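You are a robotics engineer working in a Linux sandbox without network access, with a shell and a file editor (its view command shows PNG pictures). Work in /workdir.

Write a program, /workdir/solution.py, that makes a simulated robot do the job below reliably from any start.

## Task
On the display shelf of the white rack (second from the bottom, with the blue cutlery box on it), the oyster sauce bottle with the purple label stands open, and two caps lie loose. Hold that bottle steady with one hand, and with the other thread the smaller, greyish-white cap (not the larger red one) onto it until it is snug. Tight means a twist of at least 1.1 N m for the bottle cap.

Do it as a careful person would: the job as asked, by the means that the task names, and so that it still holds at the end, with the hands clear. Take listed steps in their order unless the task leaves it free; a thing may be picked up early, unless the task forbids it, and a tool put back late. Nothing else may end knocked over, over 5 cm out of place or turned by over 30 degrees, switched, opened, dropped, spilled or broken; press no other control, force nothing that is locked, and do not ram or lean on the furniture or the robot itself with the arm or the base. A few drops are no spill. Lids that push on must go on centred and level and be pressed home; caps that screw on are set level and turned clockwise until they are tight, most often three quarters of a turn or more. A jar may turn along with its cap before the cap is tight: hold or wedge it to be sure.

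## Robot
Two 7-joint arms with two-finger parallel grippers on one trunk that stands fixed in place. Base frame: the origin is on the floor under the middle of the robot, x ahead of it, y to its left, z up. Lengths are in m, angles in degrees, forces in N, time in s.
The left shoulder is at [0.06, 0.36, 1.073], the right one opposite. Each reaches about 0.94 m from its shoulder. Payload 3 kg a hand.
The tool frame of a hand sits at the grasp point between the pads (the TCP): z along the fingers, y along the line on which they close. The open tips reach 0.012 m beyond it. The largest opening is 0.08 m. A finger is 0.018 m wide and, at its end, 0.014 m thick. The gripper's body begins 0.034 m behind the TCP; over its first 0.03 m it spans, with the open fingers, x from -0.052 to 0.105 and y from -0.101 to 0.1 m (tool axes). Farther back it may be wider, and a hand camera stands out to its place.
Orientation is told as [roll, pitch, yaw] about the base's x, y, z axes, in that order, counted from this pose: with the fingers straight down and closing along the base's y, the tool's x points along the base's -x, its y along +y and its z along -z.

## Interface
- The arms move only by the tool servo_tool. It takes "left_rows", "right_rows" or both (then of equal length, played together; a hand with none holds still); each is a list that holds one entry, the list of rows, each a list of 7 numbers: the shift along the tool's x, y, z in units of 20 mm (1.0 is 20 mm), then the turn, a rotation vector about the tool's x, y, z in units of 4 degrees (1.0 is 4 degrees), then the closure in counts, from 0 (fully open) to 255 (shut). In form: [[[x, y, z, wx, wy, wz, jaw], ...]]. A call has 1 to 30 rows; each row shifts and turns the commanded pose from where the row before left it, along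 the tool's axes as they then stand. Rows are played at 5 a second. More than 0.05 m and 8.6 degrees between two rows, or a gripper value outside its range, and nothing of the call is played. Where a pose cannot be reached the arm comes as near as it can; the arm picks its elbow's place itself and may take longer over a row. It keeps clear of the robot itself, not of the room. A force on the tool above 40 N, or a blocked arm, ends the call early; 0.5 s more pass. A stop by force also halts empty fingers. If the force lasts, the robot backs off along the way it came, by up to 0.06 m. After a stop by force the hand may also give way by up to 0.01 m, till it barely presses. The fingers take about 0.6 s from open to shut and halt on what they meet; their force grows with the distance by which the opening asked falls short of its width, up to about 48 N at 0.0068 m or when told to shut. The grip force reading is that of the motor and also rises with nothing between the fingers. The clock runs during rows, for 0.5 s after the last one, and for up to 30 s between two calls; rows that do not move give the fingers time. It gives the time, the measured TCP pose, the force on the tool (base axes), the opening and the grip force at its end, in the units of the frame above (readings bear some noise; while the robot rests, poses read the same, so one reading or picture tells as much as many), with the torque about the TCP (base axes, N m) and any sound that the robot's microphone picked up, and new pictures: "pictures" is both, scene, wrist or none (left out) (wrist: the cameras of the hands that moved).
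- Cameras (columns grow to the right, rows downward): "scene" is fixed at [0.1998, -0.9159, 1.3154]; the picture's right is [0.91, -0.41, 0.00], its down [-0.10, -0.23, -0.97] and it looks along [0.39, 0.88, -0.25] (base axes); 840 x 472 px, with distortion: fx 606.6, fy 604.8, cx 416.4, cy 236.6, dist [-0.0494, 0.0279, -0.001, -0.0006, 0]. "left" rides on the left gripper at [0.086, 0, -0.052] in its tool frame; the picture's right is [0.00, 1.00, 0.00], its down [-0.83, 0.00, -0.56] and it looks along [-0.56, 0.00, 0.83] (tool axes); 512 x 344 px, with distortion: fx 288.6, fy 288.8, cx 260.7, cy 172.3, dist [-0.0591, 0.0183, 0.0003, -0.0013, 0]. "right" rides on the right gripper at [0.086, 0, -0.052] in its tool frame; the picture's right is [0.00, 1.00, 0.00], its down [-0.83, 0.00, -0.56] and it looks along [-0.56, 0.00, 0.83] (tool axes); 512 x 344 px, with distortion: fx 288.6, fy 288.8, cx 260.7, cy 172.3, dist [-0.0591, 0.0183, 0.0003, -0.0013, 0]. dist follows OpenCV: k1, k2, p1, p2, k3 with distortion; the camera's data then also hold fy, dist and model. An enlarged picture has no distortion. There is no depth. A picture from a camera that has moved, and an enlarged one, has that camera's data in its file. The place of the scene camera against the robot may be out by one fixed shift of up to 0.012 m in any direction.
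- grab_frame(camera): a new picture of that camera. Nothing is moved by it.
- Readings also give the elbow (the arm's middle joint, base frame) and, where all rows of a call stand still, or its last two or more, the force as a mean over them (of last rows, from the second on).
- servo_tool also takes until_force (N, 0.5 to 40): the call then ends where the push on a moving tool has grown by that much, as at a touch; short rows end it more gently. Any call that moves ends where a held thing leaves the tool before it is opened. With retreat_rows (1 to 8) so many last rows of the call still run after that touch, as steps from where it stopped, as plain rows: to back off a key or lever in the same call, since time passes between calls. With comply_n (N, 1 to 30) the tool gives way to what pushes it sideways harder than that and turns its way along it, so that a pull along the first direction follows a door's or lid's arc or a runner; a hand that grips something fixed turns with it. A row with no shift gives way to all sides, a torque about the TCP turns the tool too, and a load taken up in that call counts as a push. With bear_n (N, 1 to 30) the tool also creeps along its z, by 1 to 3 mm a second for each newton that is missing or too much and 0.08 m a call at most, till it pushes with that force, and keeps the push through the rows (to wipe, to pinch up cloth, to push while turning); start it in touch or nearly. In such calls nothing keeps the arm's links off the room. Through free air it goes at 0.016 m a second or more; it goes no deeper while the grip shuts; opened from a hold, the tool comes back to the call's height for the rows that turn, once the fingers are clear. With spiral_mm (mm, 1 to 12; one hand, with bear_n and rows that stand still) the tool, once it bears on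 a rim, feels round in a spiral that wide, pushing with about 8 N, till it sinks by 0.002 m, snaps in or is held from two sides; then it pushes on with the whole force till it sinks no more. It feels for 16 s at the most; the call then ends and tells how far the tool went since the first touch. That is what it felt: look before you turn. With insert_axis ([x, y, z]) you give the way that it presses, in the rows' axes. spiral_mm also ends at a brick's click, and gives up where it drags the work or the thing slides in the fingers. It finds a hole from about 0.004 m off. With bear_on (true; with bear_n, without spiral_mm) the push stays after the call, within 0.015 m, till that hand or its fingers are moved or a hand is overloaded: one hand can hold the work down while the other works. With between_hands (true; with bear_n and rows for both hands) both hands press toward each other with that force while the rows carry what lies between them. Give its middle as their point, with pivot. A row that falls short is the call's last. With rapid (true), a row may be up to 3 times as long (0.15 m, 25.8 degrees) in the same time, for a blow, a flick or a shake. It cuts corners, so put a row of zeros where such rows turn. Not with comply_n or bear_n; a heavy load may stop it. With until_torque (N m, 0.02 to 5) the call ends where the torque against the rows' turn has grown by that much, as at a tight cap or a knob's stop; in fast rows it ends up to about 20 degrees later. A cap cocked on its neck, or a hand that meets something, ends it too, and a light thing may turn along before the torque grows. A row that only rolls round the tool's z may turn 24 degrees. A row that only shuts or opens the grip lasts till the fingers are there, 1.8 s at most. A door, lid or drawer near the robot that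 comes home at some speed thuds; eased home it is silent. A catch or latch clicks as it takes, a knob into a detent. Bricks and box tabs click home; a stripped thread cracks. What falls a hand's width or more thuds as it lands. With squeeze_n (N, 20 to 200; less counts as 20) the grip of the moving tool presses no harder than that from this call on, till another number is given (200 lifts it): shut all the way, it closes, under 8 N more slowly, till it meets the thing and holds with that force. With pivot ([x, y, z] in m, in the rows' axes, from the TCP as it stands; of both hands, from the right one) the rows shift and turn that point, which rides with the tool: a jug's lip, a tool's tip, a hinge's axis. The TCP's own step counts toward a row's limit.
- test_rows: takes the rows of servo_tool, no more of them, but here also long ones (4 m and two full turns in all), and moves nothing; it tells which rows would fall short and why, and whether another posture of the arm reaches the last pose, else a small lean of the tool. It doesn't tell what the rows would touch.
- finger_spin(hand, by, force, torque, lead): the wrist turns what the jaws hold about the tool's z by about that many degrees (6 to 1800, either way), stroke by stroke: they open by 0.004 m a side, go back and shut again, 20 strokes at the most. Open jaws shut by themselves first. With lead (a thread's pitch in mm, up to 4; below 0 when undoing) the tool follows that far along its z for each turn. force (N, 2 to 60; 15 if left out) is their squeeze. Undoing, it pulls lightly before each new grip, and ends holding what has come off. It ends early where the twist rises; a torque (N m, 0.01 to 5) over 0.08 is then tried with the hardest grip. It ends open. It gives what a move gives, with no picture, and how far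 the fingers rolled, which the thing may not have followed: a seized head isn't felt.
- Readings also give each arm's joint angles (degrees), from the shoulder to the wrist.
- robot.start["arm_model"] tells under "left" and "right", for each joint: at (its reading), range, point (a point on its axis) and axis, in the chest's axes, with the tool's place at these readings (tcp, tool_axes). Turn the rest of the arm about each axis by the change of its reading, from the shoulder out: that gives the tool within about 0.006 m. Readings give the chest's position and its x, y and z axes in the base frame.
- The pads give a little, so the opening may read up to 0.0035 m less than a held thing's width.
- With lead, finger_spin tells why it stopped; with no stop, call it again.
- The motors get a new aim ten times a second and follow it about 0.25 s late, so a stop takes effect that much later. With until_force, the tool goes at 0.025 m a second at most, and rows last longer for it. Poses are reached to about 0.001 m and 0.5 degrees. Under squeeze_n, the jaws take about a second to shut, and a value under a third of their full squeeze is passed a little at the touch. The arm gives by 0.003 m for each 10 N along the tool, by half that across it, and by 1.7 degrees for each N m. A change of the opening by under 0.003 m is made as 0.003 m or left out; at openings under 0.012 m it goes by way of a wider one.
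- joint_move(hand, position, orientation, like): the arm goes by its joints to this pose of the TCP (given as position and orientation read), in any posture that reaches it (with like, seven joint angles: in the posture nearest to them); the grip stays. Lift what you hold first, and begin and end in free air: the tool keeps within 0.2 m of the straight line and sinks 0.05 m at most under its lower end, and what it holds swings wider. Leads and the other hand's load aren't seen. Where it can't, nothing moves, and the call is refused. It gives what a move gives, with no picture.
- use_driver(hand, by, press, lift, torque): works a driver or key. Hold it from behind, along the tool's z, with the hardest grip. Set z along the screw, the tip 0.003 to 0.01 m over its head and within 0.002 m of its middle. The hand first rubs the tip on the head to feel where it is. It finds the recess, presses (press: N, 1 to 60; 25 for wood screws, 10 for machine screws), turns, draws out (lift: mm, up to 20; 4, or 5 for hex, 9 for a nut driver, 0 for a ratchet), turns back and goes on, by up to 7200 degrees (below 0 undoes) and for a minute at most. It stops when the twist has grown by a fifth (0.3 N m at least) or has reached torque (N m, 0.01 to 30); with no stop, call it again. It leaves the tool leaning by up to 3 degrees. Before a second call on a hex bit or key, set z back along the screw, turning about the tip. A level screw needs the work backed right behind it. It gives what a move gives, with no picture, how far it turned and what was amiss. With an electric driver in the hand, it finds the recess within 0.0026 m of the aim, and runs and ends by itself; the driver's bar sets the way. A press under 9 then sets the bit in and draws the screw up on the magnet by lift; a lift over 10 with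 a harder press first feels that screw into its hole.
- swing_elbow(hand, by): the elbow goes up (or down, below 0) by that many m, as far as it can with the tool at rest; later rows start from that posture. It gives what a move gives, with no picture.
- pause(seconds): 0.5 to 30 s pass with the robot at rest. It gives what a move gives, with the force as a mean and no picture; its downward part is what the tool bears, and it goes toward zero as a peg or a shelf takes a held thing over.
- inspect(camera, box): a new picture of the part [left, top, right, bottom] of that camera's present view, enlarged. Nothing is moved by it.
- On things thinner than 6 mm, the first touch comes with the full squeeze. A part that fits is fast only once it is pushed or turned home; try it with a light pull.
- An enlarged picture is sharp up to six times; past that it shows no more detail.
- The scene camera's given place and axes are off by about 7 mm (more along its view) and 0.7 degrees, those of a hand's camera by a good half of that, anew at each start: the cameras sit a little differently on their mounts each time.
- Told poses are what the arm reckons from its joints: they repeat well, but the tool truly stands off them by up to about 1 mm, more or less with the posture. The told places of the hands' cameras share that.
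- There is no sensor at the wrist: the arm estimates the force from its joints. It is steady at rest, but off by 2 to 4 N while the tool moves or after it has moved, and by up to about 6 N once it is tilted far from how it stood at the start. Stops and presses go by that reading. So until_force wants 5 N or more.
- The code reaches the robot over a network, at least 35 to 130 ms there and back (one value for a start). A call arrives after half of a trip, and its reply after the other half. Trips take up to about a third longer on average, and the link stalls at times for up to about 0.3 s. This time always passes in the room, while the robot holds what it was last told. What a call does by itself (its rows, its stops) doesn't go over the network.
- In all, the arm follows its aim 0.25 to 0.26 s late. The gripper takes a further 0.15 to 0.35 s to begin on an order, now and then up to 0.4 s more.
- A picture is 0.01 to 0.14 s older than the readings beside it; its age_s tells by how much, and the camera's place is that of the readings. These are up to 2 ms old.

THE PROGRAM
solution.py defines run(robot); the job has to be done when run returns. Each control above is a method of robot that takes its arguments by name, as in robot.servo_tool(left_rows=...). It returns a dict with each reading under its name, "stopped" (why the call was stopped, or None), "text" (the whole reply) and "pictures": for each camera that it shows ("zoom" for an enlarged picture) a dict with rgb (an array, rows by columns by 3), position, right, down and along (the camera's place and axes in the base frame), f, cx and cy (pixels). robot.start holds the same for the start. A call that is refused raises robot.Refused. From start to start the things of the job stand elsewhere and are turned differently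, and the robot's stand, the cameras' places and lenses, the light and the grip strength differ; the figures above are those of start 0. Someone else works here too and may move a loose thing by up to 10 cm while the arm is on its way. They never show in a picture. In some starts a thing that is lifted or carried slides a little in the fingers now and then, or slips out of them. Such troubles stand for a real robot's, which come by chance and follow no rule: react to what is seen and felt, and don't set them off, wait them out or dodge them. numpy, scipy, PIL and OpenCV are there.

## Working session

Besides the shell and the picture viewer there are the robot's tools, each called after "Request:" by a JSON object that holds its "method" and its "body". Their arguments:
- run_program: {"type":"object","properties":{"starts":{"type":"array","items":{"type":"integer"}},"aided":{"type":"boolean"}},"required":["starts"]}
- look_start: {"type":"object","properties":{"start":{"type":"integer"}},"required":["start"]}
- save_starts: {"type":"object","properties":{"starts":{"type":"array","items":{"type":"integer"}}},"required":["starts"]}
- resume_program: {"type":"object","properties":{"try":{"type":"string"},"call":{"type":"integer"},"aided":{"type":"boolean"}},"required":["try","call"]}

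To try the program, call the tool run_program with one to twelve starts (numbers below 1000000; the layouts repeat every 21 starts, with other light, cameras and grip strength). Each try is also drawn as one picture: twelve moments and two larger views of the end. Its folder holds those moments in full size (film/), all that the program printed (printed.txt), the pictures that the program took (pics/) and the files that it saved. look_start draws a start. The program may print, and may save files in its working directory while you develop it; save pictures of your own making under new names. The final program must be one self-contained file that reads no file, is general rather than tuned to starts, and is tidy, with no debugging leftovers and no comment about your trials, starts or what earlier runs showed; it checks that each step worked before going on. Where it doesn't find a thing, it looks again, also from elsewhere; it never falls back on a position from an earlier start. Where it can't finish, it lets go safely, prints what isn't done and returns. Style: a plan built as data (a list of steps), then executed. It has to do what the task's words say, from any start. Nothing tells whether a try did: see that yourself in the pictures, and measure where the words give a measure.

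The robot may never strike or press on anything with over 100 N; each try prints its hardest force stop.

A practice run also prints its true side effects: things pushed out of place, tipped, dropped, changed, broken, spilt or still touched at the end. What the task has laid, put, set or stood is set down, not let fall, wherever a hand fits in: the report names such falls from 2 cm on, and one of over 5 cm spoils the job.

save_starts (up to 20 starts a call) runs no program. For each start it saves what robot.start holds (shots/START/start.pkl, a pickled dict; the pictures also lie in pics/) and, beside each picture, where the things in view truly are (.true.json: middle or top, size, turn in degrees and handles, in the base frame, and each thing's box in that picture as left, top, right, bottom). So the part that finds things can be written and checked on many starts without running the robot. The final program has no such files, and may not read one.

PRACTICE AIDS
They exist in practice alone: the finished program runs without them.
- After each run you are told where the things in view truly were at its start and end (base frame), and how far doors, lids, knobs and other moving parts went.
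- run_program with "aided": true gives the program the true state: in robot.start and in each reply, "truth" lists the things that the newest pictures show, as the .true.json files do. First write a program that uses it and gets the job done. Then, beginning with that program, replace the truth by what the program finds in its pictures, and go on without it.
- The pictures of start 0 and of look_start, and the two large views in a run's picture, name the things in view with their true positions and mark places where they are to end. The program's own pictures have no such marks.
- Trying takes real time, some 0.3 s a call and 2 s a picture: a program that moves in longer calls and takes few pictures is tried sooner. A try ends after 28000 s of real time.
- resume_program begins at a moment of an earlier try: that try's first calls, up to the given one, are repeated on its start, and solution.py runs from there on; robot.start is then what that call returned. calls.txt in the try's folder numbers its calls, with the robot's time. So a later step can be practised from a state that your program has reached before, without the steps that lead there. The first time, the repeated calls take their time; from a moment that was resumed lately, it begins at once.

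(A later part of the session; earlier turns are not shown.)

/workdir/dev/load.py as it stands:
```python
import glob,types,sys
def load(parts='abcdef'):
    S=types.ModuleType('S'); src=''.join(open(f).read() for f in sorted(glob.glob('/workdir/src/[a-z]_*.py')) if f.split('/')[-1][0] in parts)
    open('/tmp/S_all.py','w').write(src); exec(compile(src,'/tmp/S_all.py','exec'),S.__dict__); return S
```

```bash
cd /workdir; cat src/e_job.py
```

```text
# ---------------------------------------------------------------- the steps of the job
HIGH, LOW = (1.2, 72), (0.93, 45)      # height and dip of a hand that looks into the bay
STATIONS = [(hand, side * across, level) for hand, side in (("left", 1), ("right", -1))
            for across, level in ((0.08, HIGH), (0.25, HIGH), (0.42, HIGH), (0.44, LOW), (0.12, LOW), (0.33, LOW))]
GAPS = {"neck": (0.027, 0.036), "body": (0.046, 0.057), "cap": (0.033, 0.042)}
WRIST_SWEEP = (-185.0, 95.0)           # the part of the last joint's range that is used for turning
CAP_DROP = 0.014                       # a cap taken from the shelf has its lower rim this far beyond the TCP
ENTERED = 0.006                        # a cap that sinks this far past the rim is over the neck
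# Offsets at which the cap is tried on the mouth. The fingers centre it along y, so they reach farther along x.
HOPS = sorted(([x + 0.00065 * (y != 0), y] for x, y in zip(*grid(0.0013 * np.arange(-5, 6), [0, 0.0011, -0.0011]))),
              key=lambda hop: np.hypot(hop[0], 1.5 * hop[1]))
TIGHT, WELL_TIGHT, AMPLY_TIGHT = 1.1, 1.2, 1.4   # N m
CAPPED_GRIP = 0.004                    # the capped bottle is taken this much higher than the open one


def angle_between(a, b):
    return np.degrees(np.arctan2(np.linalg.norm(np.cross(a, b)), a @ b))


def swing_onto(a, b):
    """The shortest rotation that turns the direction a into b."""
    return from_rotvec(np.cross(a, b) / np.sinc(angle_between(a, b) / 180))


class Job:
    """What is known about the room and the work so far, and the steps that do the work."""

    def __init__(self, robot):
        self.hands = Hands(robot)
        self.arms = {hand: Arm(hand, robot.start) for hand in OTHER}
        pictures = robot.start["pictures"]
        self.shifts = {hand: mount_shift(pictures[hand], self.hands.pose(hand)) for hand in OTHER}
        self.views = [View(pictures[hand], self.shifts[hand]) for hand in OTHER]
        self.scene = View(pictures["scene"], fingers=False)
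        self.rack = self.planner = self.team = self.worker = self.holder = None
        self.foot = self.cap = None            # where the bottle and the cap were found on the shelf
        self.bottle_is = self.cap_is = "on the shelf"
        self.in_holder = None                  # the bottle's mouth and axis in the holder's tool frame
        self.cap_way = None
        self.way_back = []                     # poses by which the worker came to where it is
        self.surveys = 0

    # ------------------------------------------------------------ moving and looking
    def look(self, hand):
        return View(self.hands.call("grab_frame", camera=hand)["pictures"][hand], self.shifts[hand])

    def holds(self, hand, part):
        return GAPS[part][0] < self.hands.gap(hand) < GAPS[part][1]

    def mouth(self):
        """The held bottle's mouth and axis."""
        place, axes = self.hands.pose(self.holder)
        return place + axes @ self.in_holder[0], axes @ self.in_holder[1]

    def note_mouth(self, mouth, up):
        place, axes = self.hands.pose(self.holder)
        self.in_holder = (mouth - place) @ axes, up @ axes

    def obstacles(self, hand, other_posture=None):
        """The other arm, and the bottle if that arm holds it."""
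        other = OTHER[hand]
        body = self.planner.body(other, self.hands.posture(other) if other_posture is None else other_posture)
        if self.bottle_is == "in the holder":
            return joined(body, bottle_balls(self.mouth()[0] - BOTTLE_HEIGHT * UP))
        return body

    def path(self, hand, q, other_posture=None):
        return self.planner.route(hand, self.hands.posture(hand), q, self.obstacles(hand, other_posture))

    def travel(self, hand, goal, path=None):
        """Goes by the joints to the posture goal, planning anew wherever the arm strays from its route."""
        for _ in range(5):
            path = path or self.path(hand, goal)
            if path is None:
                break
            if self.hands.jump(self.arms[hand], path):
                return
            path = None
        raise Trouble(f"the {hand} arm has no clear way")

    def glide(self, hand, poses, step=0.02):
        stopped = self.hands.move(hand, poses, step)
        if stopped or np.linalg.norm(self.hands.pose(hand)[0] - poses[-1][0]) > 0.006:
            raise Trouble(stopped or f"the {hand} hand fell short of its aim")

    def advance(self, poses, step=0.02):
        """Moves the worker on, keeping note of the way back."""
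        for pose in poses:
            self.way_back.insert(0, self.hands.pose(self.worker))
            self.glide(self.worker, [pose], step)

    def withdraw(self):
        """Takes the worker back the way it came."""
        while self.way_back:
            self.glide(self.worker, self.way_back[:1])
            del self.way_back[0]

    def take_stock(self):
        """After a setback, notes what is no longer between the worker's fingers."""
        if self.worker and self.hands.gap(self.worker) < GAPS["neck"][0]:
            self.hands.open(self.worker)
            if self.bottle_is == "in the worker":
                self.bottle_is = "on the shelf"
            if self.cap_is == "in the worker":
                self.cap_is = "on the shelf"

    def tour(self, hands):
        """Pictures of the bay from stations before it; each new tour stands a little elsewhere."""
        aside = (0, 0.07, -0.07)[self.surveys % 3]
        self.surveys += 1
        views = []
        for hand, across, (height, dip) in STATIONS:
            hand = hand if hand in hands else OTHER[hand]
            spot = self.rack.axes @ [self.rack.origin @ self.rack.axes[:, 0] - 0.1, across + aside, height]
            path = self.planner.station(hand, self.hands.posture(hand), spot, dip, self.obstacles(hand))
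            if path:
                self.hands.jump(self.arms[hand], path)
                if np.linalg.norm(self.hands.pose(hand)[0] - self.arms[hand].tool(path[-1])[0]) < 0.02:
                    views.append(self.look(hand))
        if len(views) < 2:
            raise Trouble("there is no room to look at the shelf")
        return views

    def wrist_room(self, way):
        """How far the worker's wrist can still roll: clockwise for way 1, back for way -1."""
        mirror = self.arms[self.worker].mirror
        return mirror * (WRIST_SWEEP[int(way * mirror > 0)] - self.hands.posture(self.worker)[6])

    # ------------------------------------------------------------ finding
    def find_rack(self):
        yaw = find_yaw(self.views)
        front = find_front(self.views + [self.scene], yaw)
        if front is None:
            for hand in OTHER:
                place, axes = self.hands.pose(hand)
                self.glide(hand, [(place - 0.04 * X, axes @ turn(2, -25 * self.arms[hand].mirror))])
                self.views.append(self.look(hand))
            raise Trouble("the rack's front was not seen")
        self.rack = Rack(yaw, front, 5.0)
        self.planner = Planner(self.arms, self.rack)

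    def back_off(self):
        """Draws each hand straight away from the rack till it has room to move freely."""
        for hand in OTHER:
            q, (place, axes) = self.hands.posture(hand), self.hands.pose(hand)
            way = [(place - by * self.rack.axes[:, 0], axes) for by in np.arange(0, 0.13, 0.02)]
            trail, _ = self.arms[hand].follow(q, way)
            best = np.minimum(self.planner.score(hand, trail[1:], self.obstacles(hand)), 1.3).argmax()
            if best:
                self.glide(hand, [way[best]])

    def survey(self):
        self.withdraw()
        views = self.tour(OTHER)
        yaw = find_yaw(views)
        front = find_front(views, yaw)
        left = None if front is None else find_left_post(views + [self.scene], yaw, front)
        if left is None:
            raise Trouble("the rack's posts were not seen")
        rack = Rack(yaw, front, left)
        self.foot, self.cap = find_bottle(views, rack), find_cap(views, rack)
        if self.foot is None or self.cap is None:
            raise Trouble(f"the {'bottle' if self.foot is None else 'grey cap'} was not seen on the shelf")
        rack.fill(find_clutter(views, rack, self.foot), self.cap)
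        self.rack, self.planner = rack, Planner(self.arms, rack)

    # ------------------------------------------------------------ the bottle
    def take_places(self):
        team = None
        for _ in range(5):
            team = self.planner.teamwork(self.foot, self.cap, team)
            if team and team.score > 0.55:
                break
        if team is None:
            raise Trouble("no way was found to bring the bottle out")
        self.team, self.worker, self.holder = team, team.worker, team.holder
        goals = {self.holder: team.hold.away[-1], self.worker: team.carry.entry.trail[-1]}
        for first in goals:
            paths = self.path(first, goals[first]), self.path(OTHER[first], goals[OTHER[first]], goals[first])
            if all(paths):
                break
        for hand, path in zip((first, OTHER[first]), paths):
            self.travel(hand, goals[hand], path)

    def reach_bottle(self):
        """Goes up to the bottle's neck in short stages, looking each time whether it still stands there."""
        poses = self.team.carry.poses
        way = sweep(self.team.carry.entry.poses[::-1] + [backed(poses[0], STAND_OFF), backed(poses[0], 0.05)], 0.06, 20)
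        for pose in way:
            self.advance([pose])
            if np.linalg.norm(pose[0] - poses[0][0]) < 0.3:
                seen = find_bottle([self.look(self.worker)], self.rack)
                if seen is not None and np.linalg.norm(seen - self.foot) > 0.022:
                    raise Trouble("the bottle is no longer where it was")
        if seen is None:
            raise Trouble("the bottle was not seen from near by")
        poses[:-1] = [(place + seen - self.foot, axes) for place, axes in poses[:-1]]
        self.foot = seen
        self.advance([backed(poses[0], 0.04), poses[0]], 0.01)

    def bring_bottle(self):
        poses = self.team.carry.poses
        self.hands.shut(self.worker)
        if not self.holds(self.worker, "neck"):
            self.hands.release(self.worker)
            raise Trouble("the fingers did not find the bottle's neck")
        self.glide(self.worker, poses[1:2], 0.005)
        self.bottle_is, self.way_back = "in the worker", []
        self.advance(poses[2:])

    def hand_over(self):
        hold, neck = self.team.hold.pose, self.team.carry.poses[-1]
        self.glide(self.holder, [hold], 0.01)
        self.hands.shut(self.holder)
        if not self.holds(self.holder, "body"):
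            self.hands.release(self.holder)
            self.glide(self.holder, [backed(hold, STAND_OFF)])
            raise Trouble("the holding hand did not get the bottle")
        self.note_mouth(self.team.bench + BOTTLE_HEIGHT * UP, UP)
        self.hands.release(self.worker)
        self.bottle_is, self.way_back = "in the holder", []
        self.glide(self.worker, [backed(neck, STAND_OFF)])

    def hover(self, height):
        """Brings the upright worker over the held bottle."""
        mouth = self.team.bench + BOTTLE_HEIGHT * UP
        place, axes = self.hands.pose(self.worker)
        if axes[2, 2] > -0.98 or np.linalg.norm(place - mouth) > 0.13:
            self.travel(self.worker, self.team.screw.q)
        place, axes = self.hands.pose(self.worker)
        axes = swing_onto(axes[:, 2], -UP) @ axes
        self.glide(self.worker, [(place * [1, 1, 0] + (mouth + height) * UP, axes), (mouth + height * UP, axes)], 0.01)
        self.way_back = []

    def true_up(self):
        """Measures the held bottle from four sides and has the holder stand it upright at the bench."""
        aim = self.team.bench + BOTTLE_HEIGHT * UP
        height = HOVER
        for _ in range(4):
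            self.hover(height)
            views = []
            for share in (None, 1 / 3, 1 / 2, 1):
                self.hands.roll(self.worker, self.wrist_room(1) if share is None else share * self.wrist_room(-1), rests=2)
                views.append(self.look(self.worker))
            place, axes = self.hands.pose(self.holder)
            seen = find_held_bottle(views, place + PAD_AHEAD * axes[:, 2], self.mouth()[0], self.cap_is == "on the bottle")
            if seen is None:
                height += 0.015
                continue
            self.note_mouth(*seen)
            mouth, up = seen
            if angle_between(up, UP) < 2 and np.linalg.norm(mouth - aim) < 0.005:
                return
            swing = swing_onto(up, UP)
            self.glide(self.holder, [(aim - swing @ (mouth - place), swing @ axes)], 0.005)
        raise Trouble("the bottle was not seen upright in the holding hand")

    # ------------------------------------------------------------ the cap
    def lay_cap(self):
        """Lays the cap back where it was taken, if the worker holds it."""
        self.withdraw()
        if self.cap_is == "in the worker":
            self.travel(self.worker, self.cap_way.q)
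            self.advance(self.cap_way.poses[-2:0:-1])
            self.set_cap_down(self.cap_way.poses[0])

    def set_cap_down(self, grip):
        self.advance([raised(grip, 0.015)], 0.01)
        self.hands.move(self.worker, [raised(grip, -0.001)], 0.002, until_force=6)
        self.hands.release(self.worker)
        self.cap_is, self.cap = "on the shelf", grip[0] * [1, 1, 0] + SHELF_Z * UP
        self.withdraw()

    def seek_cap(self):
        """Looks for the cap anew, unless its place is known."""
        self.lay_cap()
        if self.cap is None:
            self.cap = find_cap(self.tour([self.worker]), self.rack)
        if self.cap is None:
            raise Trouble("the grey cap was not seen on the shelf")

    def reach_cap(self):
        """Goes over the cap and looks at it; gives the pose in which to grip it."""
        cap, self.cap = self.cap, None
        for way in self.planner.any_cap_ways(self.worker, cap, self.obstacles(self.worker)):
            path = self.path(self.worker, way.q)
            if path:
                break
        else:
            raise Trouble("no way was found to the cap")
        self.cap_way = way
        self.travel(self.worker, way.q, path)
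        self.advance(way.poses[-2:0:-1])
        seen = find_cap([self.look(self.worker)], self.rack, cap)
        if seen is None or np.linalg.norm(seen - cap) > 0.02:
            self.cap = seen
            raise Trouble("the cap is no longer where it was")
        return cap_pose(seen, way.poses[0][1])

    def pinch_cap(self):
        self.hands.shut(self.worker, 20)
        if not self.holds(self.worker, "cap"):
            self.hands.release(self.worker)
            raise Trouble("the fingers did not get the cap")

    def take_cap(self, may_shift=True):
        """Takes the cap after two grips at right angles, which bring it onto the tool's axis.

        Where there is no room for that, the cap is first shifted to a place nearer the shelf's edge.
        """
        grip = self.reach_cap()
        quarter, nearer = self.cap_way.quarter, None
        if may_shift and not quarter:
            nearer = self.planner.cap_move(self.worker, self.hands.posture(self.worker), grip, self.obstacles(self.worker))
        if nearer is None and grip[1][2, 2] > -0.999:
            raise Trouble("the cap cannot be taken level")
        self.advance([raised(grip, 0.03), grip], 0.01)
        if quarter:
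            self.hands.roll(self.worker, quarter)
            self.pinch_cap()
            self.hands.release(self.worker, 0.06)
            self.hands.roll(self.worker, -quarter)
        self.pinch_cap()
        self.cap_way.poses[0], self.cap_is = grip, "in the worker"
        if nearer is None:
            self.withdraw()
            return
        there = cap_pose(nearer, grip[1])
        self.glide(self.worker, [raised(grip, 0.02)], 0.01)
        self.way_back = [raised(there, 0.035)] + self.cap_way.poses[2:]
        self.glide(self.worker, [raised(there, 0.02)], 0.01)
        self.set_cap_down(there)
        self.take_cap(may_shift=False)

    def check_cap(self):
        if not self.holds(self.worker, "cap"):
            raise Trouble("the cap slipped from the fingers")

    def over_mouth(self, height, offset=(0, 0)):
        """The worker's pose on the bottle's axis, this high over the mouth."""
        mouth, up = self.mouth()
        axes = self.hands.pose(self.worker)[1]
        axes = swing_onto(axes[:, 2], -up) @ axes
        return mouth + height * up + axes[:, :2] @ offset, axes

    def set_cap(self):
        """Lowers the cap onto the mouth; where it lands on the rim, lifts it and tries a little aside."""
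        self.check_cap()
        self.way_back = [self.over_mouth(HOVER)]
        holding, depths = self.hands.pose(self.holder), []
        for offset in HOPS:
            if np.linalg.norm(self.hands.pose(self.holder)[0] - holding[0]) > 0.003:
                self.glide(self.worker, [self.over_mouth(CAP_DROP + 0.015)], 0.01)
                self.glide(self.holder, [holding], 0.005)
            self.glide(self.worker, [self.over_mouth(CAP_DROP + 0.006, offset)], 0.01)
            self.hands.move(self.worker, [self.over_mouth(CAP_DROP - 0.016, offset)], 0.002, until_force=6)
            self.check_cap()
            mouth, up = self.mouth()
            depth = CAP_DROP - (self.hands.pose(self.worker)[0] - mouth) @ up
            if depth > (np.median(depths) if len(depths) > 2 else 0.0005) + ENTERED:
                self.cap_is, self.way_back = "on the bottle", []
                return
            depths.append(depth)
            self.glide(self.worker, [self.over_mouth(CAP_DROP + 0.006, offset)], 0.005)
        raise Trouble("the cap does not go over the neck")

    def twist(self):
        """The twist between the hands about the bottle's axis, as the arms read it."""
        return (self.hands.torque(self.worker) - self.hands.torque(self.holder)) @ self.mouth()[1] / 2

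    def regrip(self, roll, squeeze):
        """Takes the cap on the bottle anew; gives the twist that is read while the fingers are open."""
        self.hands.release(self.worker, 0.05)
        self.hands.roll(self.worker, roll)
        self.glide(self.worker, [self.over_mouth(0)], 0.005)
        self.hands.roll(self.worker, 2, rests=2)
        idle = self.twist()
        self.hands.shut(self.worker, squeeze)
        if not self.holds(self.worker, "cap"):
            raise Trouble("the fingers did not get the cap on the bottle")
        return idle

    def run_down(self):
        """Turns the cap clockwise under a light push till it meets its seat."""
        for _ in range(6):
            if self.hands.roll(self.worker, self.wrist_room(1), 10, bear_n=5, until_torque=0.35):
                return
            self.regrip(self.wrist_room(-1), 20)
        raise Trouble("the cap turns without end")

    def tighten(self):
        """Turns the cap in short strokes of the hardest grip, closing along the holder's fingers."""
        peaks = np.zeros(1)
        while len(peaks) < 15 and (peaks > WELL_TIGHT).sum() < 2 and (peaks > 0.6).sum() < 5:
            across = bearing(self.hands.pose(self.worker)[1][:, 1]) - bearing(self.hands.pose(self.holder)[1][:, 2])
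            rolls = (across - 27) % 180 + np.arange(-360, 181, 180)
            fitting = rolls[(rolls > self.wrist_room(-1) - 5) & (rolls < self.wrist_room(1) - 50)]
            idle = self.regrip(min(fitting, key=abs), 200)
            twists = []
            while len(twists) < 13 and self.holds(self.worker, "cap"):
                self.hands.roll(self.worker, 4, rests=2)
                twists.append(self.twist() - idle)
                if twists[-1] > AMPLY_TIGHT:
                    return
            peaks = np.append(peaks, max(twists))
        if peaks.max() < TIGHT:
            raise Trouble(f"the twist reached only {peaks.max():.2f} N m")

    # ------------------------------------------------------------ putting things back
    def free_worker(self):
        """Lets go of the cap: on the bottle, or else back on the shelf."""
        if self.cap_is == "on the bottle" and self.bottle_is == "in the holder":
            self.hands.release(self.worker)
        self.lay_cap()

    def take_back(self):
        if self.bottle_is != "in the holder":
            return
        self.true_up()
        capped = self.cap_is == "on the bottle"
        neck = raised(self.team.carry.poses[-1], CAPPED_GRIP * capped)
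        self.travel(self.worker, self.team.carry.away[-1])
        self.advance([backed(neck, 0.05), neck], 0.01)
        self.hands.shut(self.worker)
        if not self.holds(self.worker, "cap" if capped else "neck"):
            self.hands.release(self.worker)
            raise Trouble("the working hand did not get the bottle back")
        self.hands.release(self.holder)
        self.bottle_is = "in the worker"
        self.way_back = [raised(pose, CAPPED_GRIP * capped) for pose in self.team.carry.poses[-2:0:-1]]
        self.glide(self.holder, [backed(self.hands.pose(self.holder), STAND_OFF)])

    def stand_back(self):
        if self.bottle_is != "in the worker":
            return
        self.withdraw()
        self.hands.move(self.worker, [raised(self.hands.pose(self.worker), -LIFT - 0.006)], 0.002, until_force=8)
        self.hands.release(self.worker)
        self.bottle_is = "on the shelf"
        self.way_back = list(self.team.carry.entry.poses)
        self.glide(self.worker, [backed(self.hands.pose(self.worker), STAND_OFF)], 0.01)
        seen = find_bottle([self.look(self.worker)], self.rack, self.cap_is == "on the bottle")
        self.withdraw()
        if seen is None or np.linalg.norm(seen - self.foot) > 0.04:
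            raise Trouble("the bottle was not seen standing in its place")


# Each step: what it does, how, and the step from which to try again if it fails.
WORK = [("find the rack", Job.find_rack, "find the rack"),
        ("draw the hands back from the rack", Job.back_off, None),
        ("find the bottle and the cap", Job.survey, "find the bottle and the cap"),
        ("bring the arms into place", Job.take_places, "find the bottle and the cap"),
        ("reach for the bottle", Job.reach_bottle, "find the bottle and the cap"),
        ("bring the bottle out", Job.bring_bottle, "find the bottle and the cap"),
        ("hold the bottle steady", Job.hand_over, "hold the bottle steady"),
        ("find the cap", Job.seek_cap, "find the cap"),
        ("pick up the cap", Job.take_cap, "find the cap"),
        ("hold the bottle upright under the cap", Job.true_up, "find the cap"),
        ("set the cap on the bottle", Job.set_cap, "find the cap"),
        ("run the cap down its thread", Job.run_down, None),
        ("tighten the cap", Job.tighten, None)]
TIDYING = [("let go of the cap", Job.free_worker, "let go of the cap"),
           ("take the bottle back", Job.take_back, "let go of the cap"),
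           ("stand the bottle in its place", Job.stand_back, None)]
MOST_SETBACKS = 7


def execute(job, steps):
    """Does the steps in their order; gives the names of those that are not done."""
    names = [name for name, _, _ in steps]
    index = setbacks = 0
    while index < len(steps):
        name, action, again = steps[index]
        try:
            action(job)
            index += 1
        except Trouble as trouble:
            print(f"Could not {name}: {trouble}")
            job.take_stock()
            setbacks += 1
            if again is None or setbacks > MOST_SETBACKS:
                break
            index = names.index(again)
    return names[index:]


def run(robot):
    job = Job(robot)
    undone = execute(job, WORK) + execute(job, TIDYING)
    print("Not done: " + "; ".join(undone) if undone else "The cap is tight and the bottle stands in its place.")
```

```bash
cd /workdir; cat dev/trace.py; cat dev/lg.sh; ls runs | tail -40; ls dev
```

```text
# ======== dev only
import pickle, time, sys, faulthandler
faulthandler.dump_traceback_later(1800,exit=True,file=open('watchdog.txt','w'))
np.set_printoptions(suppress=True,linewidth=200,precision=4)
_CALLS=open('calls.pkl','wb'); _LOG=open('log.txt','w'); _J=[None]; _last=[None]
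def _log(*a): print(*a,file=_LOG,flush=True)
def _truth(H,name):
    t=[t for t in H.now.get('truth',[]) if t['name']==name and t['centre'][2]<1.15]
    return t[0] if t else None
def _tr(H):
    b,c=_truth(H,'oyster sauce bottle'),_truth(H,'bottle cap')
    return 'b %s c %s'%(b and (b['centre'],b['yaw'],b['tilt']),c and (c['centre'],c['yaw'],c['tilt']))
_call=Hands.call; _n=[0]
def call(self,control,**a):
    before={h:(self.posture(h),self.pose(h)) for h in OTHER}
    r=_call(self,control,**a); _n[0]+=1; J=_J[0]
    pickle.dump((_n[0],control,a,before,{h:(self.posture(h),self.pose(h)) for h in OTHER},r['stopped']),_CALLS); _CALLS.flush()
    h=a.get('hand') or a.get('camera') or ('left' if 'left_rows' in a else 'right')
    opts={k:v for k,v in a.items() if k not in('left_rows','right_rows','hand','camera','position','orientation','like')}
    extra=''
    if h in OTHER:
        if J and J.planner: extra=' sc %.2f'%J.planner.score(h,self.posture(h),J.planner.body(OTHER[h],self.posture(OTHER[h])))
        if 'like' in a:
            dev=np.abs(self.posture(h)-a['like']).max(); extra+=' qdev %.0f'%dev
            if dev>10: extra+=' like %s got %s'%(np.round(a['like']),self.posture(h).round())
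        _log('%3d t%.0f %s %s%s'%(_n[0],self.now['clock'],control[:5],h[0],opts or ''),self.pose(h)[0],'gap %.4f/%.4f g%.0f'%(self.gap(h),self.gap(OTHER[h]),self.now[h+'_grip_force']),'F',np.array(self.now[h+'_contact_force']),'Tz %.2f/%.2f'%(self.torque(h)[2],self.torque(OTHER[h])[2]),'q7 %.0f'%self.posture(h)[6]+extra,_tr(self),(r['stopped'] or '')[:70],*[l[:120] for l in r['text'].split('\n') if 'reach' in l or 'sound' in l or 'heard' in l])
    return r
Hands.call=call
def _keep(name,x): pickle.dump(x,open(name+'.pkl','wb'))
def _wrap(name,action):
    def f(job):
        _J[0]=job; _log('==',name); t=time.process_time()
        try: action(job)
        except Trouble as e: _log('!! TROUBLE',e); raise
        finally:
            if action is Job.survey and job.foot is not None: _log('   rack',job.rack.yaw,job.rack.origin@job.rack.axes,'foot',job.foot,'cap',job.cap)
            if action is Job.take_places and job.team: T=job.team; _keep('team%d'%job.surveys,T); _log('   team',T.worker,'%.2f'%T.score,T.bench,'carry %.2f dip %d legs %d entry %.2f cap %.2f q %d'%(T.carry.score,T.carry.dip,len(T.carry.poses),T.carry.entry.score,T.cap.score,T.cap.quarter))
            if action is Job.reach_bottle: _log('   foot',job.foot)
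            _log('   cpu %.1f'%(time.process_time()-t))
    return f
WORK=[(n,_wrap(n,a),g) for n,a,g in WORK]; TIDYING=[(n,_wrap(n,a),g) for n,a,g in TIDYING]
def _spy(name,show):
    fn=globals()[name]
    def f(*a,**k):
        r=fn(*a,**k); _log('   '+name,None if r is None else show(r)); return r
    globals()[name]=f
_spy('find_bottle',lambda r:r); _spy('find_cap',lambda r:r); _spy('find_held_bottle',lambda r:(r[0],np.degrees(r[1][:2]).round(1)))
_fc=find_clutter
def find_clutter(views,rack,foot):
    r=_fc(views,rack,foot); J=_J[0]
    pickle.dump(dict(taken=np.packbits(r),yaw=rack.yaw,origin=rack.origin,foot=foot,cap=J.cap,shifts=J.shifts,truth=J.hands.now.get('truth'),q={h:J.hands.posture(h) for h in OTHER}),open('survey%d.pkl'%J.surveys,'wb')); return r
_tw=Job.twist
def twist(self):
    r=_tw(self); _log('   twist %.2f'%r); return r
Job.twist=twist
#!/bin/bash
# usage: lg.sh run from-pattern nlines
sed 's/ *\([][]\) */\1/g; s/  */ /g; s/stopped in row/ST/; s/ hand): the/)/' /workdir/runs/$1/log.txt | awk -v p="$2" -v n=${3:-40} '$0~p{on=1} on&&k<n{print; k++}' | cut -c1-${4:-215}
015_start24
015_start25
015_start26
015_start27
015_start28
015_start29
015_start30
015_start31
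015_start32
016_start33
016_start34
016_start35
016_start36
016_start37
016_start38
016_start39
016_start40
016_start41
017_start5
018_start5
019_start5
020_start42
020_start43
020_start44
020_start45
020_start46
020_start47
021_start46
022_start0
023_start0
024_start0
025_start48
025_start49
025_start50
025_start51
025_start52
025_start53
025_start54
025_start55
026_start50
draw.py
exp1.py
exp2.py
exp3.py
exp4.py
exp5.py
exp6.py
exp7.py
exp8.py
exp9.py
exp_common.py
kin.py
known.py
layouts.json
lg.sh
load.py
m.png
m.py
mk.sh
mont.py
mont2.py
ns.py
ns2.py
ortho.png
ortho.py
ortho_p.py
ov.py
ovb.py
racks.py
rp.py
scene_0.png
scene_12.png
scene_16.png
scene_20.png
scene_4.png
scene_8.png
sph.py
sv.py
t1.py
t10.py
t11.py
t2.py
t3.py
t4.py
t5.py
t6.py
t7.py
t8.py
t9.py
tdeep.py
tplan.py
trace.py
troute.py
tsee.py
tw.py
tw2.py
wrist_0.png
wrist_14.png
wrist_7.png
```

```bash
cd /workdir; dev/lg.sh 025_start51 "== bring the arms" 110 260
```

```text
== bring the arms into place
 31 t66 joint l[0.5974 -0.0171 0.8489]gap 0.0799/0.0799 g0 F[-0.1 -2.5 0.8]Tz 0.03/-0.13 q7 -82 sc 2.93 qdev 3 b ([0.868, -0.533, 0.89], 93.0, 0) c ([0.707, -0.382, 0.807], -135.0, 0) 
 32 t68 joint l[0.5483 0.0736 0.8224]gap 0.0799/0.0799 g0 F[1.6 -2.2 -0.2]Tz -0.03/0.00 q7 -110 sc 2.49 qdev 2 b ([0.868, -0.533, 0.89], 93.0, 0) c None 
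 33 t70 joint l[0.5155 0.1313 0.8463]gap 0.0799/0.0799 g0 F[1.3 -4.2 2.5]Tz -0.11/-0.03 q7 -139 sc 2.29 qdev 1 b ([0.868, -0.533, 0.89], 93.0, 0) c None 
 34 t71 joint l[0.5116 0.1956 0.9002]gap 0.0799/0.0799 g0 F[3.7 -5.1 1.9]Tz -0.05/-0.03 q7 -167 sc 1.96 qdev 2 b ([0.868, -0.533, 0.89], 93.0, 0) c None 
 35 t73 joint r[0.1258 -0.7291 0.8828]gap 0.0799/0.0799 g0 F[0.7 -0.5 -0.7]Tz 0.08/0.23 q7 63 sc 1.16 qdev 0 b ([0.868, -0.533, 0.89], 93.0, 0) c None 
 36 t74 joint r[0.1299 -0.7832 0.8817]gap 0.0799/0.0799 g0 F[-1.4 -2.4 -0.7]Tz 0.02/-0.15 q7 62 sc 1.46 qdev 1 b ([0.868, -0.533, 0.89], 93.0, 0) c None 
 37 t76 joint r[0.1641 -0.7906 0.9343]gap 0.0799/0.0799 g0 F[-1.6 -3.5 0.5]Tz -0.08/-0.28 q7 60 sc 0.91 qdev 1 b ([0.868, -0.533, 0.89], 93.0, 0) c None 
 38 t77 joint r[0.2247 -0.7229 0.9964]gap 0.0799/0.0799 g0 F[-3. -4. -0.2]Tz -0.28/-0.30 q7 58 sc 1.08 qdev 1 b ([0.868, -0.533, 0.89], 93.0, 0) c None 
 39 t78 joint r[0.2699 -0.6585 0.9952]gap 0.0799/0.0799 g0 F[-1.8 -3.7 2.2]Tz -0.34/-0.29 q7 58 sc 0.92 qdev 0 b ([0.868, -0.533, 0.89], 93.0, 0) c None 
 40 t80 joint r[0.323 -0.5748 0.9701]gap 0.0799/0.0799 g0 F[-2.5 -2.5 1.9]Tz -0.33/-0.24 q7 60 sc 0.80 qdev 0 b ([0.868, -0.533, 0.89], 93.0, 0) c None 
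 41 t81 joint r[0.3802 -0.471 0.934]gap 0.0799/0.0799 g0 F[-1.8 -2.8 1.9]Tz -0.30/-0.28 q7 61 sc 0.79 qdev 1 b ([0.868, -0.533, 0.89], 93.0, 0) c ([0.707, -0.382, 0.807], -135.0, 0) 
 42 t82 joint r[0.4296 -0.3914 0.9092]gap 0.0799/0.0799 g0 F[-1.1 -1. 2.]Tz -0.16/-0.27 q7 62 sc 0.74 qdev 2 b ([0.868, -0.533, 0.89], 93.0, 0) c ([0.707, -0.382, 0.807], -135.0, 0) 
 43 t84 joint r[0.4948 -0.2765 0.8933]gap 0.0799/0.0799 g0 F[-1.6 -0.4 1.4]Tz -0.13/-0.14 q7 63 sc 0.85 qdev 4 b ([0.868, -0.533, 0.89], 93.0, 0) c ([0.707, -0.382, 0.807], -135.0, 0) 
 44 t85 joint r[0.5475 -0.1487 0.9063]gap 0.0799/0.0799 g0 F[0.6 1. 2.7]Tz 0.01/-0.20 q7 64 sc 1.02 qdev 5 b ([0.868, -0.533, 0.89], 93.0, 0) c ([0.707, -0.382, 0.807], -135.0, 0) 
 45 t86 joint r[0.5691 -0.0191 0.9488]gap 0.0799/0.0799 g0 F[-0.6 -0.8 2.1]Tz -0.27/-0.06 q7 63 sc 1.23 qdev 6 b ([0.868, -0.533, 0.89], 93.0, 0) c ([0.707, -0.382, 0.807], -135.0, 0) 
 46 t88 joint r[0.551 0.0977 1.0112]gap 0.0799/0.0799 g0 F[0.6 -1.2 3.1]Tz -0.43/-0.03 q7 63 sc 1.40 qdev 8 b ([0.868, -0.533, 0.89], 93.0, 0) c None 
 team right 0.44[0.55 0.1 0.84]carry 0.44 dip 20 legs 9 entry 0.44 cap 0.78 q 90
 cpu 95.1
== reach for the bottle
 47 t89 servo r[0.5965 0.0719 1.0059]gap 0.0799/0.0799 g0 F[0.1 0.2 2.9]Tz -0.35/-0.12 q7 68 sc 1.12 b ([0.868, -0.533, 0.89], 93.0, 0) c None 
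 48 t91 servo r[0.6393 0.0483 1.0005]gap 0.0799/0.0799 g0 F[1.9 0.2 2.5]Tz -0.10/-0.15 q7 74 sc 0.87 b ([0.868, -0.533, 0.89], 93.0, 0) c None 
 49 t92 servo r[0.6856 0.0224 0.9966]gap 0.0799/0.0799 g0 F[2.2 0.6 2.7]Tz -0.27/-0.17 q7 78 sc 0.89 b ([0.868, -0.533, 0.89], 93.0, 0) c ([0.707, -0.382, 0.807], -135.0, 0) 
 50 t94 servo r[0.7297 -0.0018 0.991]gap 0.0799/0.0799 g0 F[2.7 1. 0.6]Tz -0.09/-0.14 q7 86 sc 0.84 b ([0.868, -0.533, 0.89], 93.0, 0) c ([0.707, -0.382, 0.807], -135.0, 0) 
 51 t95 servo r[0.7743 -0.0262 0.9865]gap 0.0799/0.0799 g0 F[4. 1.9 0.4]Tz -0.30/-0.03 q7 97 sc 0.88 b ([0.868, -0.533, 0.89], 93.0, 0) c ([0.707, -0.382, 0.807], -135.0, 0) 
 52 t96 servo r[0.7733 -0.0799 0.9844]gap 0.0799/0.0799 g0 F[4. 1.3 1.8]Tz -0.12/-0.10 q7 96 sc 0.76 b ([0.868, -0.533, 0.89], 93.0, 0) c ([0.707, -0.382, 0.807], -135.0, 0) 
 53 t98 servo r[0.7727 -0.1335 0.9827]gap 0.0799/0.0799 g0 F[4.1 1. 0.6]Tz -0.22/-0.08 q7 94 sc 0.64 b ([0.868, -0.533, 0.89], 93.0, 0) c ([0.707, -0.382, 0.807], -135.0, 0) 
 54 t99 servo r[0.7712 -0.1886 0.9817]gap 0.0799/0.0799 g0 F[4.3 2.6 1.1]Tz -0.40/-0.07 q7 93 sc 0.56 b ([0.868, -0.533, 0.89], 93.0, 0) c ([0.707, -0.382, 0.807], -135.0, 0) 
 55 t100 servo r[0.7704 -0.2407 0.9794]gap 0.0799/0.0799 g0 F[3.9 1.3 -0.5]Tz -0.32/-0.07 q7 93 sc 0.54 b ([0.868, -0.533, 0.89], 93.0, 0) c ([0.707, -0.382, 0.807], -135.0, 0) 
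 56 t101 servo r[0.7692 -0.295 0.9772]gap 0.0799/0.0799 g0 F[3.5 1.3 -0.3]Tz -0.32/-0.05 q7 92 sc 0.43 b ([0.868, -0.533, 0.89], 93.0, 0) c ([0.707, -0.382, 0.807], -135.0, 0) 
 57 t101 grab_ r[0.7692 -0.295 0.9772]gap 0.0799/0.0799 g0 F[3.5 1.3 -0.3]Tz -0.32/-0.05 q7 92 sc 0.43 b ([0.868, -0.533, 0.89], 93.0, 0) c ([0.707, -0.382, 0.807], -135.0, 0) 
 find_bottle None
 58 t102 servo r[0.7683 -0.3472 0.9766]gap 0.0799/0.0799 g0 F[3.9 0.5 -0.7]Tz -0.24/-0.11 q7 92 sc 0.46 b ([0.868, -0.533, 0.89], 93.0, 0) c ([0.707, -0.382, 0.807], -135.0, 0) 
 59 t102 grab_ r[0.7683 -0.3472 0.9766]gap 0.0799/0.0799 g0 F[3.9 0.5 -0.7]Tz -0.24/-0.11 q7 92 sc 0.46 b ([0.868, -0.533, 0.89], 93.0, 0) c ([0.707, -0.382, 0.807], -135.0, 0) 
 find_bottle None
 60 t104 servo r[0.7664 -0.4038 0.9736]gap 0.0799/0.0799 g0 F[4. 1.1 -0.8]Tz -0.25/-0.06 q7 91 sc 0.36 b ([0.868, -0.533, 0.89], 93.0, 0) c ([0.707, -0.382, 0.807], -135.0, 0) 
 61 t104 grab_ r[0.7664 -0.4038 0.9736]gap 0.0799/0.0799 g0 F[4. 1.1 -0.8]Tz -0.25/-0.06 q7 91 sc 0.36 b ([0.868, -0.533, 0.89], 93.0, 0) c ([0.707, -0.382, 0.807], -135.0, 0) 
 find_bottle[0.8673 -0.534 0.8]
 62 t105 servo r[0.7657 -0.4551 0.9731]gap 0.0799/0.0799 g0 F[3. 0.9 -0.8]Tz -0.23/-0.05 q7 92 sc 0.39 b ([0.868, -0.533, 0.89], 93.0, 0) c ([0.707, -0.382, 0.807], -135.0, 0) 
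 63 t105 grab_ r[0.7657 -0.4551 0.9731]gap 0.0799/0.0799 g0 F[3. 0.9 -0.8]Tz -0.23/-0.05 q7 92 sc 0.39 b ([0.868, -0.533, 0.89], 93.0, 0) c ([0.707, -0.382, 0.807], -135.0, 0) 
 find_bottle[0.8678 -0.5339 0.8]
 64 t107 servo r[0.7652 -0.5084 0.971]gap 0.0799/0.0799 g0 F[4.3 1.2 -0.7]Tz -0.29/-0.05 q7 93 sc 0.18 b ([0.868, -0.533, 0.89], 93.0, 0) c ([0.745, -0.583, 0.831], 105.0, 90) 
 65 t107 grab_ r[0.7652 -0.5084 0.971]gap 0.0799/0.0799 g0 F[4.3 1.2 -0.7]Tz -0.29/-0.05 q7 93 sc 0.18 b ([0.868, -0.533, 0.89], 93.0, 0) c ([0.745, -0.583, 0.831], 105.0, 90) 
 find_bottle[0.8678 -0.5342 0.8]
 66 t108 servo r[0.8136 -0.5201 0.9711]gap 0.0799/0.0799 g0 F[4.6 0.5 -0.9]Tz -0.26/0.00 q7 92 sc 0.18 b ([0.868, -0.533, 0.89], 93.0, 0) c ([0.745, -0.583, 0.831], 105.0, 90) 
 67 t108 grab_ r[0.8136 -0.5201 0.9711]gap 0.0799/0.0799 g0 F[4.6 0.5 -0.9]Tz -0.26/0.00 q7 92 sc 0.18 b ([0.868, -0.533, 0.89], 93.0, 0) c ([0.745, -0.583, 0.831], 105.0, 90) 
 find_bottle[0.8682 -0.534 0.8]
 68 t109 servo r[0.826 -0.5262 0.9711]gap 0.0799/0.0799 g0 F[3.3 -0.4 -1.6]Tz -0.20/0.00 q7 93 sc 0.21 b ([0.868, -0.533, 0.89], 93.0, 0) c ([0.745, -0.583, 0.831], 105.0, 90) 
 69 t111 servo r[0.8655 -0.5327 0.9711]gap 0.0799/0.0799 g0 F[3.8 1.6 -1.]Tz -0.27/-0.02 q7 94 sc 0.19 b ([0.868, -0.533, 0.89], 93.0, 0) c ([0.745, -0.583, 0.831], 105.0, 90) 
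 foot[0.8682 -0.534 0.8]
 cpu 0.5
== bring the bottle out
 70 t113 servo r{'squeeze_n': 200}[0.8654 -0.533 0.9711]gap 0.0316/0.0799 g49 F[3.8 1.6 -1.4]Tz -0.25/0.00 q7 93 sc 0.20 b ([0.868, -0.534, 0.891], 93.0, 0) c ([0.745, -0.583, 0.831], 105.0, 90) 
 71 t115 servo r[0.865 -0.5335 0.9811]gap 0.0316/0.0799 g48 F[3.9 0.7 -4.8]Tz -0.24/0.00 q7 94 sc -0.05 b ([0.867, -0.534, 0.9], 93.0, 0) c ([0.745, -0.583, 0.831], 105.0, 90) ST 3 (right) arm was blocked; the commanded pose
!! TROUBLE ST 3 (right) arm was blocked; the commanded pose is now the measured one
 cpu 0.0
== find the bottle and the cap
 72 t116 servo r[0.8557 -0.5317 0.9773]gap 0.0316/0.0799 g49 F[4.4 -0.2 -4.5]Tz -0.20/0.04 q7 92 sc -0.07 b ([0.858, -0.532, 0.897], 93.0, 1) c ([0.745, -0.583, 0.831], 105.0, 90) ST 3 (right) arm was blocked; the commanded pose
!! TROUBLE ST 3 (right) arm was blocked; the commanded pose is now the measured one
 rack -45.0[0.644 0.5175 0.]foot[0.8682 -0.534 0.8]cap[0.7046 -0.3772 0.8]
 cpu 0.0
== find the bottle and the cap
 73 t117 servo r[0.82 -0.5283 0.9711]gap 0.0321/0.0799 g49 F[5. -1. 1.]Tz -0.16/-0.05 q7 89 sc -0.12 b ([0.825, -0.529, 0.895], 91.0, 2) c ([0.745, -0.583, 0.831], 105.0, 90) ST 2 (right) force on the tool passed its limit 
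!! TROUBLE ST 2 (right) force on the tool passed its limit at 127 N (the readings are from after the stop); the commanded pose is now the measured one
 rack -45.0[0.644 0.5175 0.]foot[0.8682 -0.534 0.8]cap[0.7046 -0.3772 0.8]
 cpu 0.0
== find the bottle and the cap
 74 t119 servo r[0.8273 -0.5267 0.9696]gap 0.0321/0.0799 g49 F[3.5 0.8 -4.4]Tz -0.24/0.04 q7 89 sc -0.08 b ([0.832, -0.528, 0.893], 91.0, 2) c ([0.745, -0.583, 0.831], 105.0, 90) 
 75 t120 servo r[0.8135 -0.5209 0.9711]gap 0.0321/0.0799 g49 F[4.9 0.4 -4.1]Tz -0.30/-0.01 q7 86 sc -0.17 b ([0.819, -0.522, 0.895], 91.0, 3) c ([0.745, -0.583, 0.831], 105.0, 90) 
 76 t121 servo r[0.801 -0.5153 0.9683]gap 0.0321/0.0799 g50 F[4.1 0.4 -4.6]Tz -0.21/0.12 q7 85 sc -0.17 b ([0.807, -0.516, 0.892], 92.0, 3) c ([0.745, -0.583, 0.831], 105.0, 90) ST 3 (right) arm was blocked; the commanded pose
!! TROUBLE ST 3 (right) arm was blocked; the commanded pose is now the measured one
 rack -45.0[0.644 0.5175 0.]foot[0.8682 -0.534 0.8]cap[0.7046 -0.3772 0.8]
 cpu 0.0
== find the bottle and the cap
 77 t122 servo r[0.7853 -0.5131 0.9672]gap 0.0324/0.0799 g49 F[2.7 1.2 -5.9]Tz -0.19/-0.12 q7 84 sc -0.16 b ([0.792, -0.514, 0.892], 92.0, 3) c ([0.745, -0.583, 0.831], 105.0, 90) ST 2 (right) arm was blocked; the commanded pose
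!! TROUBLE ST 2 (right) arm was blocked; the commanded pose is now the measured one
 rack -45.0[0.644 0.5175 0.]foot[0.8682 -0.534 0.8]cap[0.7046 -0.3772 0.8]
 cpu 0.0
== find the bottle and the cap
 78 t125 servo r[0.7805 -0.5123 0.966]gap 0.0329/0.0799 g49 F[4.8 0.9 -5.6]Tz -0.31/-0.09 q7 84 sc -0.17 b ([0.788, -0.513, 0.892], 91.0, 4) c ([0.745, -0.583, 0.831], 105.0, 90) ST 2 (right) arm was blocked (forearm on somethi
!! TROUBLE ST 2 (right) arm was blocked (forearm on something outside); the commanded pose is now the measured one
 rack -45.0[0.644 0.5175 0.]foot[0.8682 -0.534 0.8]cap[0.7046 -0.3772 0.8]
 cpu 0.0
== find the bottle and the cap
 79 t126 servo r[0.7782 -0.5127 0.9662]gap 0.0327/0.0799 g49 F[3. 0.6 -4.4]Tz -0.27/-0.17 q7 84 sc -0.17 b ([0.786, -0.513, 0.892], 91.0, 4) c ([0.745, -0.583, 0.831], 105.0, 90) ST 1 (right) arm was blocked; the commanded pose
!! TROUBLE ST 1 (right) arm was blocked; the commanded pose is now the measured one
 rack -45.0[0.644 0.5175 0.]foot[0.8682 -0.534 0.8]cap[0.7046 -0.3772 0.8]
 cpu 0.0
== find the bottle and the cap
 80 t126 servo r[0.7742 -0.5123 0.9654]gap 0.0327/0.0799 g49 F[3.9 -0.4 0.2]Tz -0.19/-0.20 q7 83 sc -0.19 b ([0.781, -0.513, 0.892], 91.0, 4) c ([0.745, -0.583, 0.831], 105.0, 90) ST 1 (right) force on the tool passed its limit 
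!! TROUBLE ST 1 (right) force on the tool passed its limit at 40 N (the readings are from after the stop); the commanded pose is now the measured one
 rack -45.0[0.644 0.5175 0.]foot[0.8682 -0.534 0.8]cap[0.7046 -0.3772 0.8]
 cpu 0.0
== let go of the cap
 81 t128 servo r[0.7728 -0.5111 0.9655]gap 0.0327/0.0799 g49 F[2.4 2.2 9.4]Tz -0.11/-0.05 q7 86 sc -0.07 b ([0.779, -0.512, 0.892], 92.0, 3) c ([0.745, -0.583, 0.831], 105.0, 90) ST 1 (right) arm was blocked (forearm on somethi
!! TROUBLE ST 1 (right) arm was blocked (forearm on something outside); the commanded pose is now the measured one
 cpu 0.0
== let go of the cap
 82 t128 servo r[0.7717 -0.5113 0.9655]gap 0.0327/0.0799 g49 F[4. 0.3 -4.]Tz -0.20/0.03 q7 83 sc -0.20 b ([0.779, -0.512, 0.892], 91.0, 3) c ([0.745, -0.583, 0.831], 105.0, 90) ST 1 (right) arm was blocked (forearm on somethi
!! TROUBLE ST 1 (right) arm was blocked (forearm on something outside); the commanded pose is now the measured one
 cpu 0.0
== let go of the cap
 83 t129 servo r[0.76 -0.5105 0.9639]gap 0.0335/0.0799 g49 F[1.5 0.9 -5.1]Tz -0.26/-0.23 q7 83 sc -0.22 b ([0.765, -0.512, 0.893], 91.0, 1) c ([0.745, -0.583, 0.831], 105.0, 90) ST 1 (right) force on the tool passed its limit 
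!! TROUBLE ST 1 (right) force on the tool passed its limit at 50 N (the readings are from after the stop); the commanded pose is now the measured one
 cpu 0.0
== let go of the cap
 84 t130 servo r[0.7651 -0.509 0.9654]gap 0.0335/0.0799 g49 F[2.7 1.3 -5.]Tz -0.27/-0.24 q7 83 sc -0.22 b ([0.77, -0.51, 0.894], 91.0, 2) c ([0.745, -0.583, 0.831], 105.0, 90) ST 1 (right) arm was blocked (forearm on somethi
!! TROUBLE ST 1 (right) arm was blocked (forearm on something outside); the commanded pose is now the measured one
 cpu 0.0
== let go of the cap
```

```bash
cd /workdir; cat dev/ns.py; echo ------; cat dev/ns2.py; echo -----; cat dev/rp.py; echo ----; cat dev/tplan.py; cat dev/known.py
```

```text
from kin import *
import pickle,sys
log=pickle.load(open(sys.argv[1],'rb'))
for tag,h,q0,q1,rows in log:
    q0=np.array(q0);q1=np.array(q1)
    Pa,Ra,_,_=fk(h,q0);Pb,Rb,_,_=fk(h,q1); rv=Rot.from_matrix(Ra.T@Rb).as_rotvec()
    q=q0.copy()
    for t in np.linspace(0,1,11)[1:]:
        q,e=ik(h,Pa+(Pb-Pa)*t,Ra@Rot.from_rotvec(rv*t).as_matrix(),q)
    d=q1-q
    if np.abs(d).max()>0.0: print(tag,h[0],q0.round(),'step %.0f'%np.abs(q1-q0).max(),'dev',d.round(1))
------
import pickle,sys,numpy as np
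from load import load
S=load('ab'); st=pickle.load(open('../shots/0/start.pkl','rb'))
np.set_printoptions(suppress=True,linewidth=200)
for tag,h,q0,q1,rows in pickle.load(open(sys.argv[1],'rb')):
    arm=S.Arm(h,st); tr,_=arm.follow(q0,S.sweep([arm.tool(q0),arm.tool(q1)],0.005,2))
    d=q1-tr[-1]
    print(tag,q0.round().astype(int),'->',q1.round().astype(int),'dev',d.round(1) if np.abs(d).max()>.6 else '-')
-----
import glob,pickle,re,os,numpy as np
from load import load
from ov import pic
from draw import *
np.set_printoptions(suppress=True,linewidth=200,precision=1)
def looks(S,run):
    """[(step, call no, hand, file, bottle truth, cap truth)]"""
    run=glob.glob('/workdir/runs/'+run)[0]
    d=pickle.load(open(sorted(glob.glob(run+'/survey*.pkl'))[0],'rb')) if glob.glob(run+'/survey*.pkl') else None
    files=[f for f in sorted(glob.glob(run+'/pics/*.png')) if not os.path.basename(f).startswith('000')]
    out=[]; k=0; step=''; n=0
    for l in open(run+'/log.txt'):
        if l.startswith('=='): step=l[3:].strip(); n+=1
        if ' grab_ ' in l:
            b=re.search(r' b (\(.*?\)|None) c (\(.*?\)|None)',l)
            out.append(dict(step=step,n=n,call=int(l.split()[0]),hand=files[k].split('_')[-1][:-4],file=files[k],b=eval(b[1]),c=eval(b[2]))); k+=1
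    return d,out
def view(S,d,x): return S.View(pic(x['file']),d['shifts'][x['hand']])
----
import time,sys,pickle,numpy as np
from load import load; from known import *
S=load('ab')
for s in (map(int,sys.argv[1:]) if len(sys.argv)>1 else range(21)):
    st=pickle.load(open(f'../shots/{s}/start.pkl','rb'))
    arms={h:S.Arm(h,st) for h in S.OTHER}; rack,foot,cap=layout(S,s); P=S.Planner(arms,rack); out=[]; T=None
    for k in range(3):
        t=time.time(); T=P.teamwork(foot,cap,T); out.append('%s %.0fs'%(T and '%.2f'%T.score,time.time()-t))
        if T and T.score>.55: break
    if T is None: print(s,'NONE',flush=True); continue
    print(s,T.worker[0],out,T.bench.round(2),'carry %.2f entry %.2f dip %d legs %d'%(T.carry.score,T.carry.entry.score,T.carry.dip,len(T.carry.poses)),'q2 entry %.0f hold %.0f screw %.0f cap %.0f'%(T.carry.entry.trail[-1][1],T.hold.away[-1][1],T.screw.q[1],T.cap.q[1]),'hold %.2f screw %.2f cap %.2f quarter %d'%(T.hold.score,T.screw.score,T.cap.score,T.cap.quarter),flush=True)
import json, pickle, numpy as np
LAY=json.load(open('/workdir/dev/layouts.json'))
LAY['14'].update(capv=0.13,bottle=[0.819,-0.136]); LAY['10'].update(bottle=[0.819,0.035])
def known_rack(S,l):
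    rack=S.Rack(l['yaw'],l['front'],l['capv']+0.285)
    c=rack.cells(); u,v,z=c[...,0],c[...,1]+0.285,c[...,2]
    t=(np.abs(u-.189)<.145)&(np.abs(v-.246)<.058)&(z<.878)
    a,b=np.array([.29,-.095]),np.array([.185,-.3]); p=np.stack([u,v],-1); s=np.clip((p-a)@(b-a)/((b-a)@(b-a)),0,1)
    t|=(np.linalg.norm(p-a-s[...,None]*(b-a),axis=-1)<.035)&(z<.868)
    for x,y,r,h in [(.153,-.406,.032,.1),(.161,-.479,.037,.147),(.164,-.545,.03,.11),(.26,-.7,.055,.23),(.073,-.28,.03,.022)]:
        t|=(np.hypot(u-x,v-y)<r)&(z<.8+h)
    rack.fill(t,rack.world([.123,-.285,.8])); return rack
def layout(S,s):
    l=LAY[str(s%21)]; rack=known_rack(S,l)
    return rack,np.array(l['bottle']+[.8]),rack.world([.123,-.285,.8])
```

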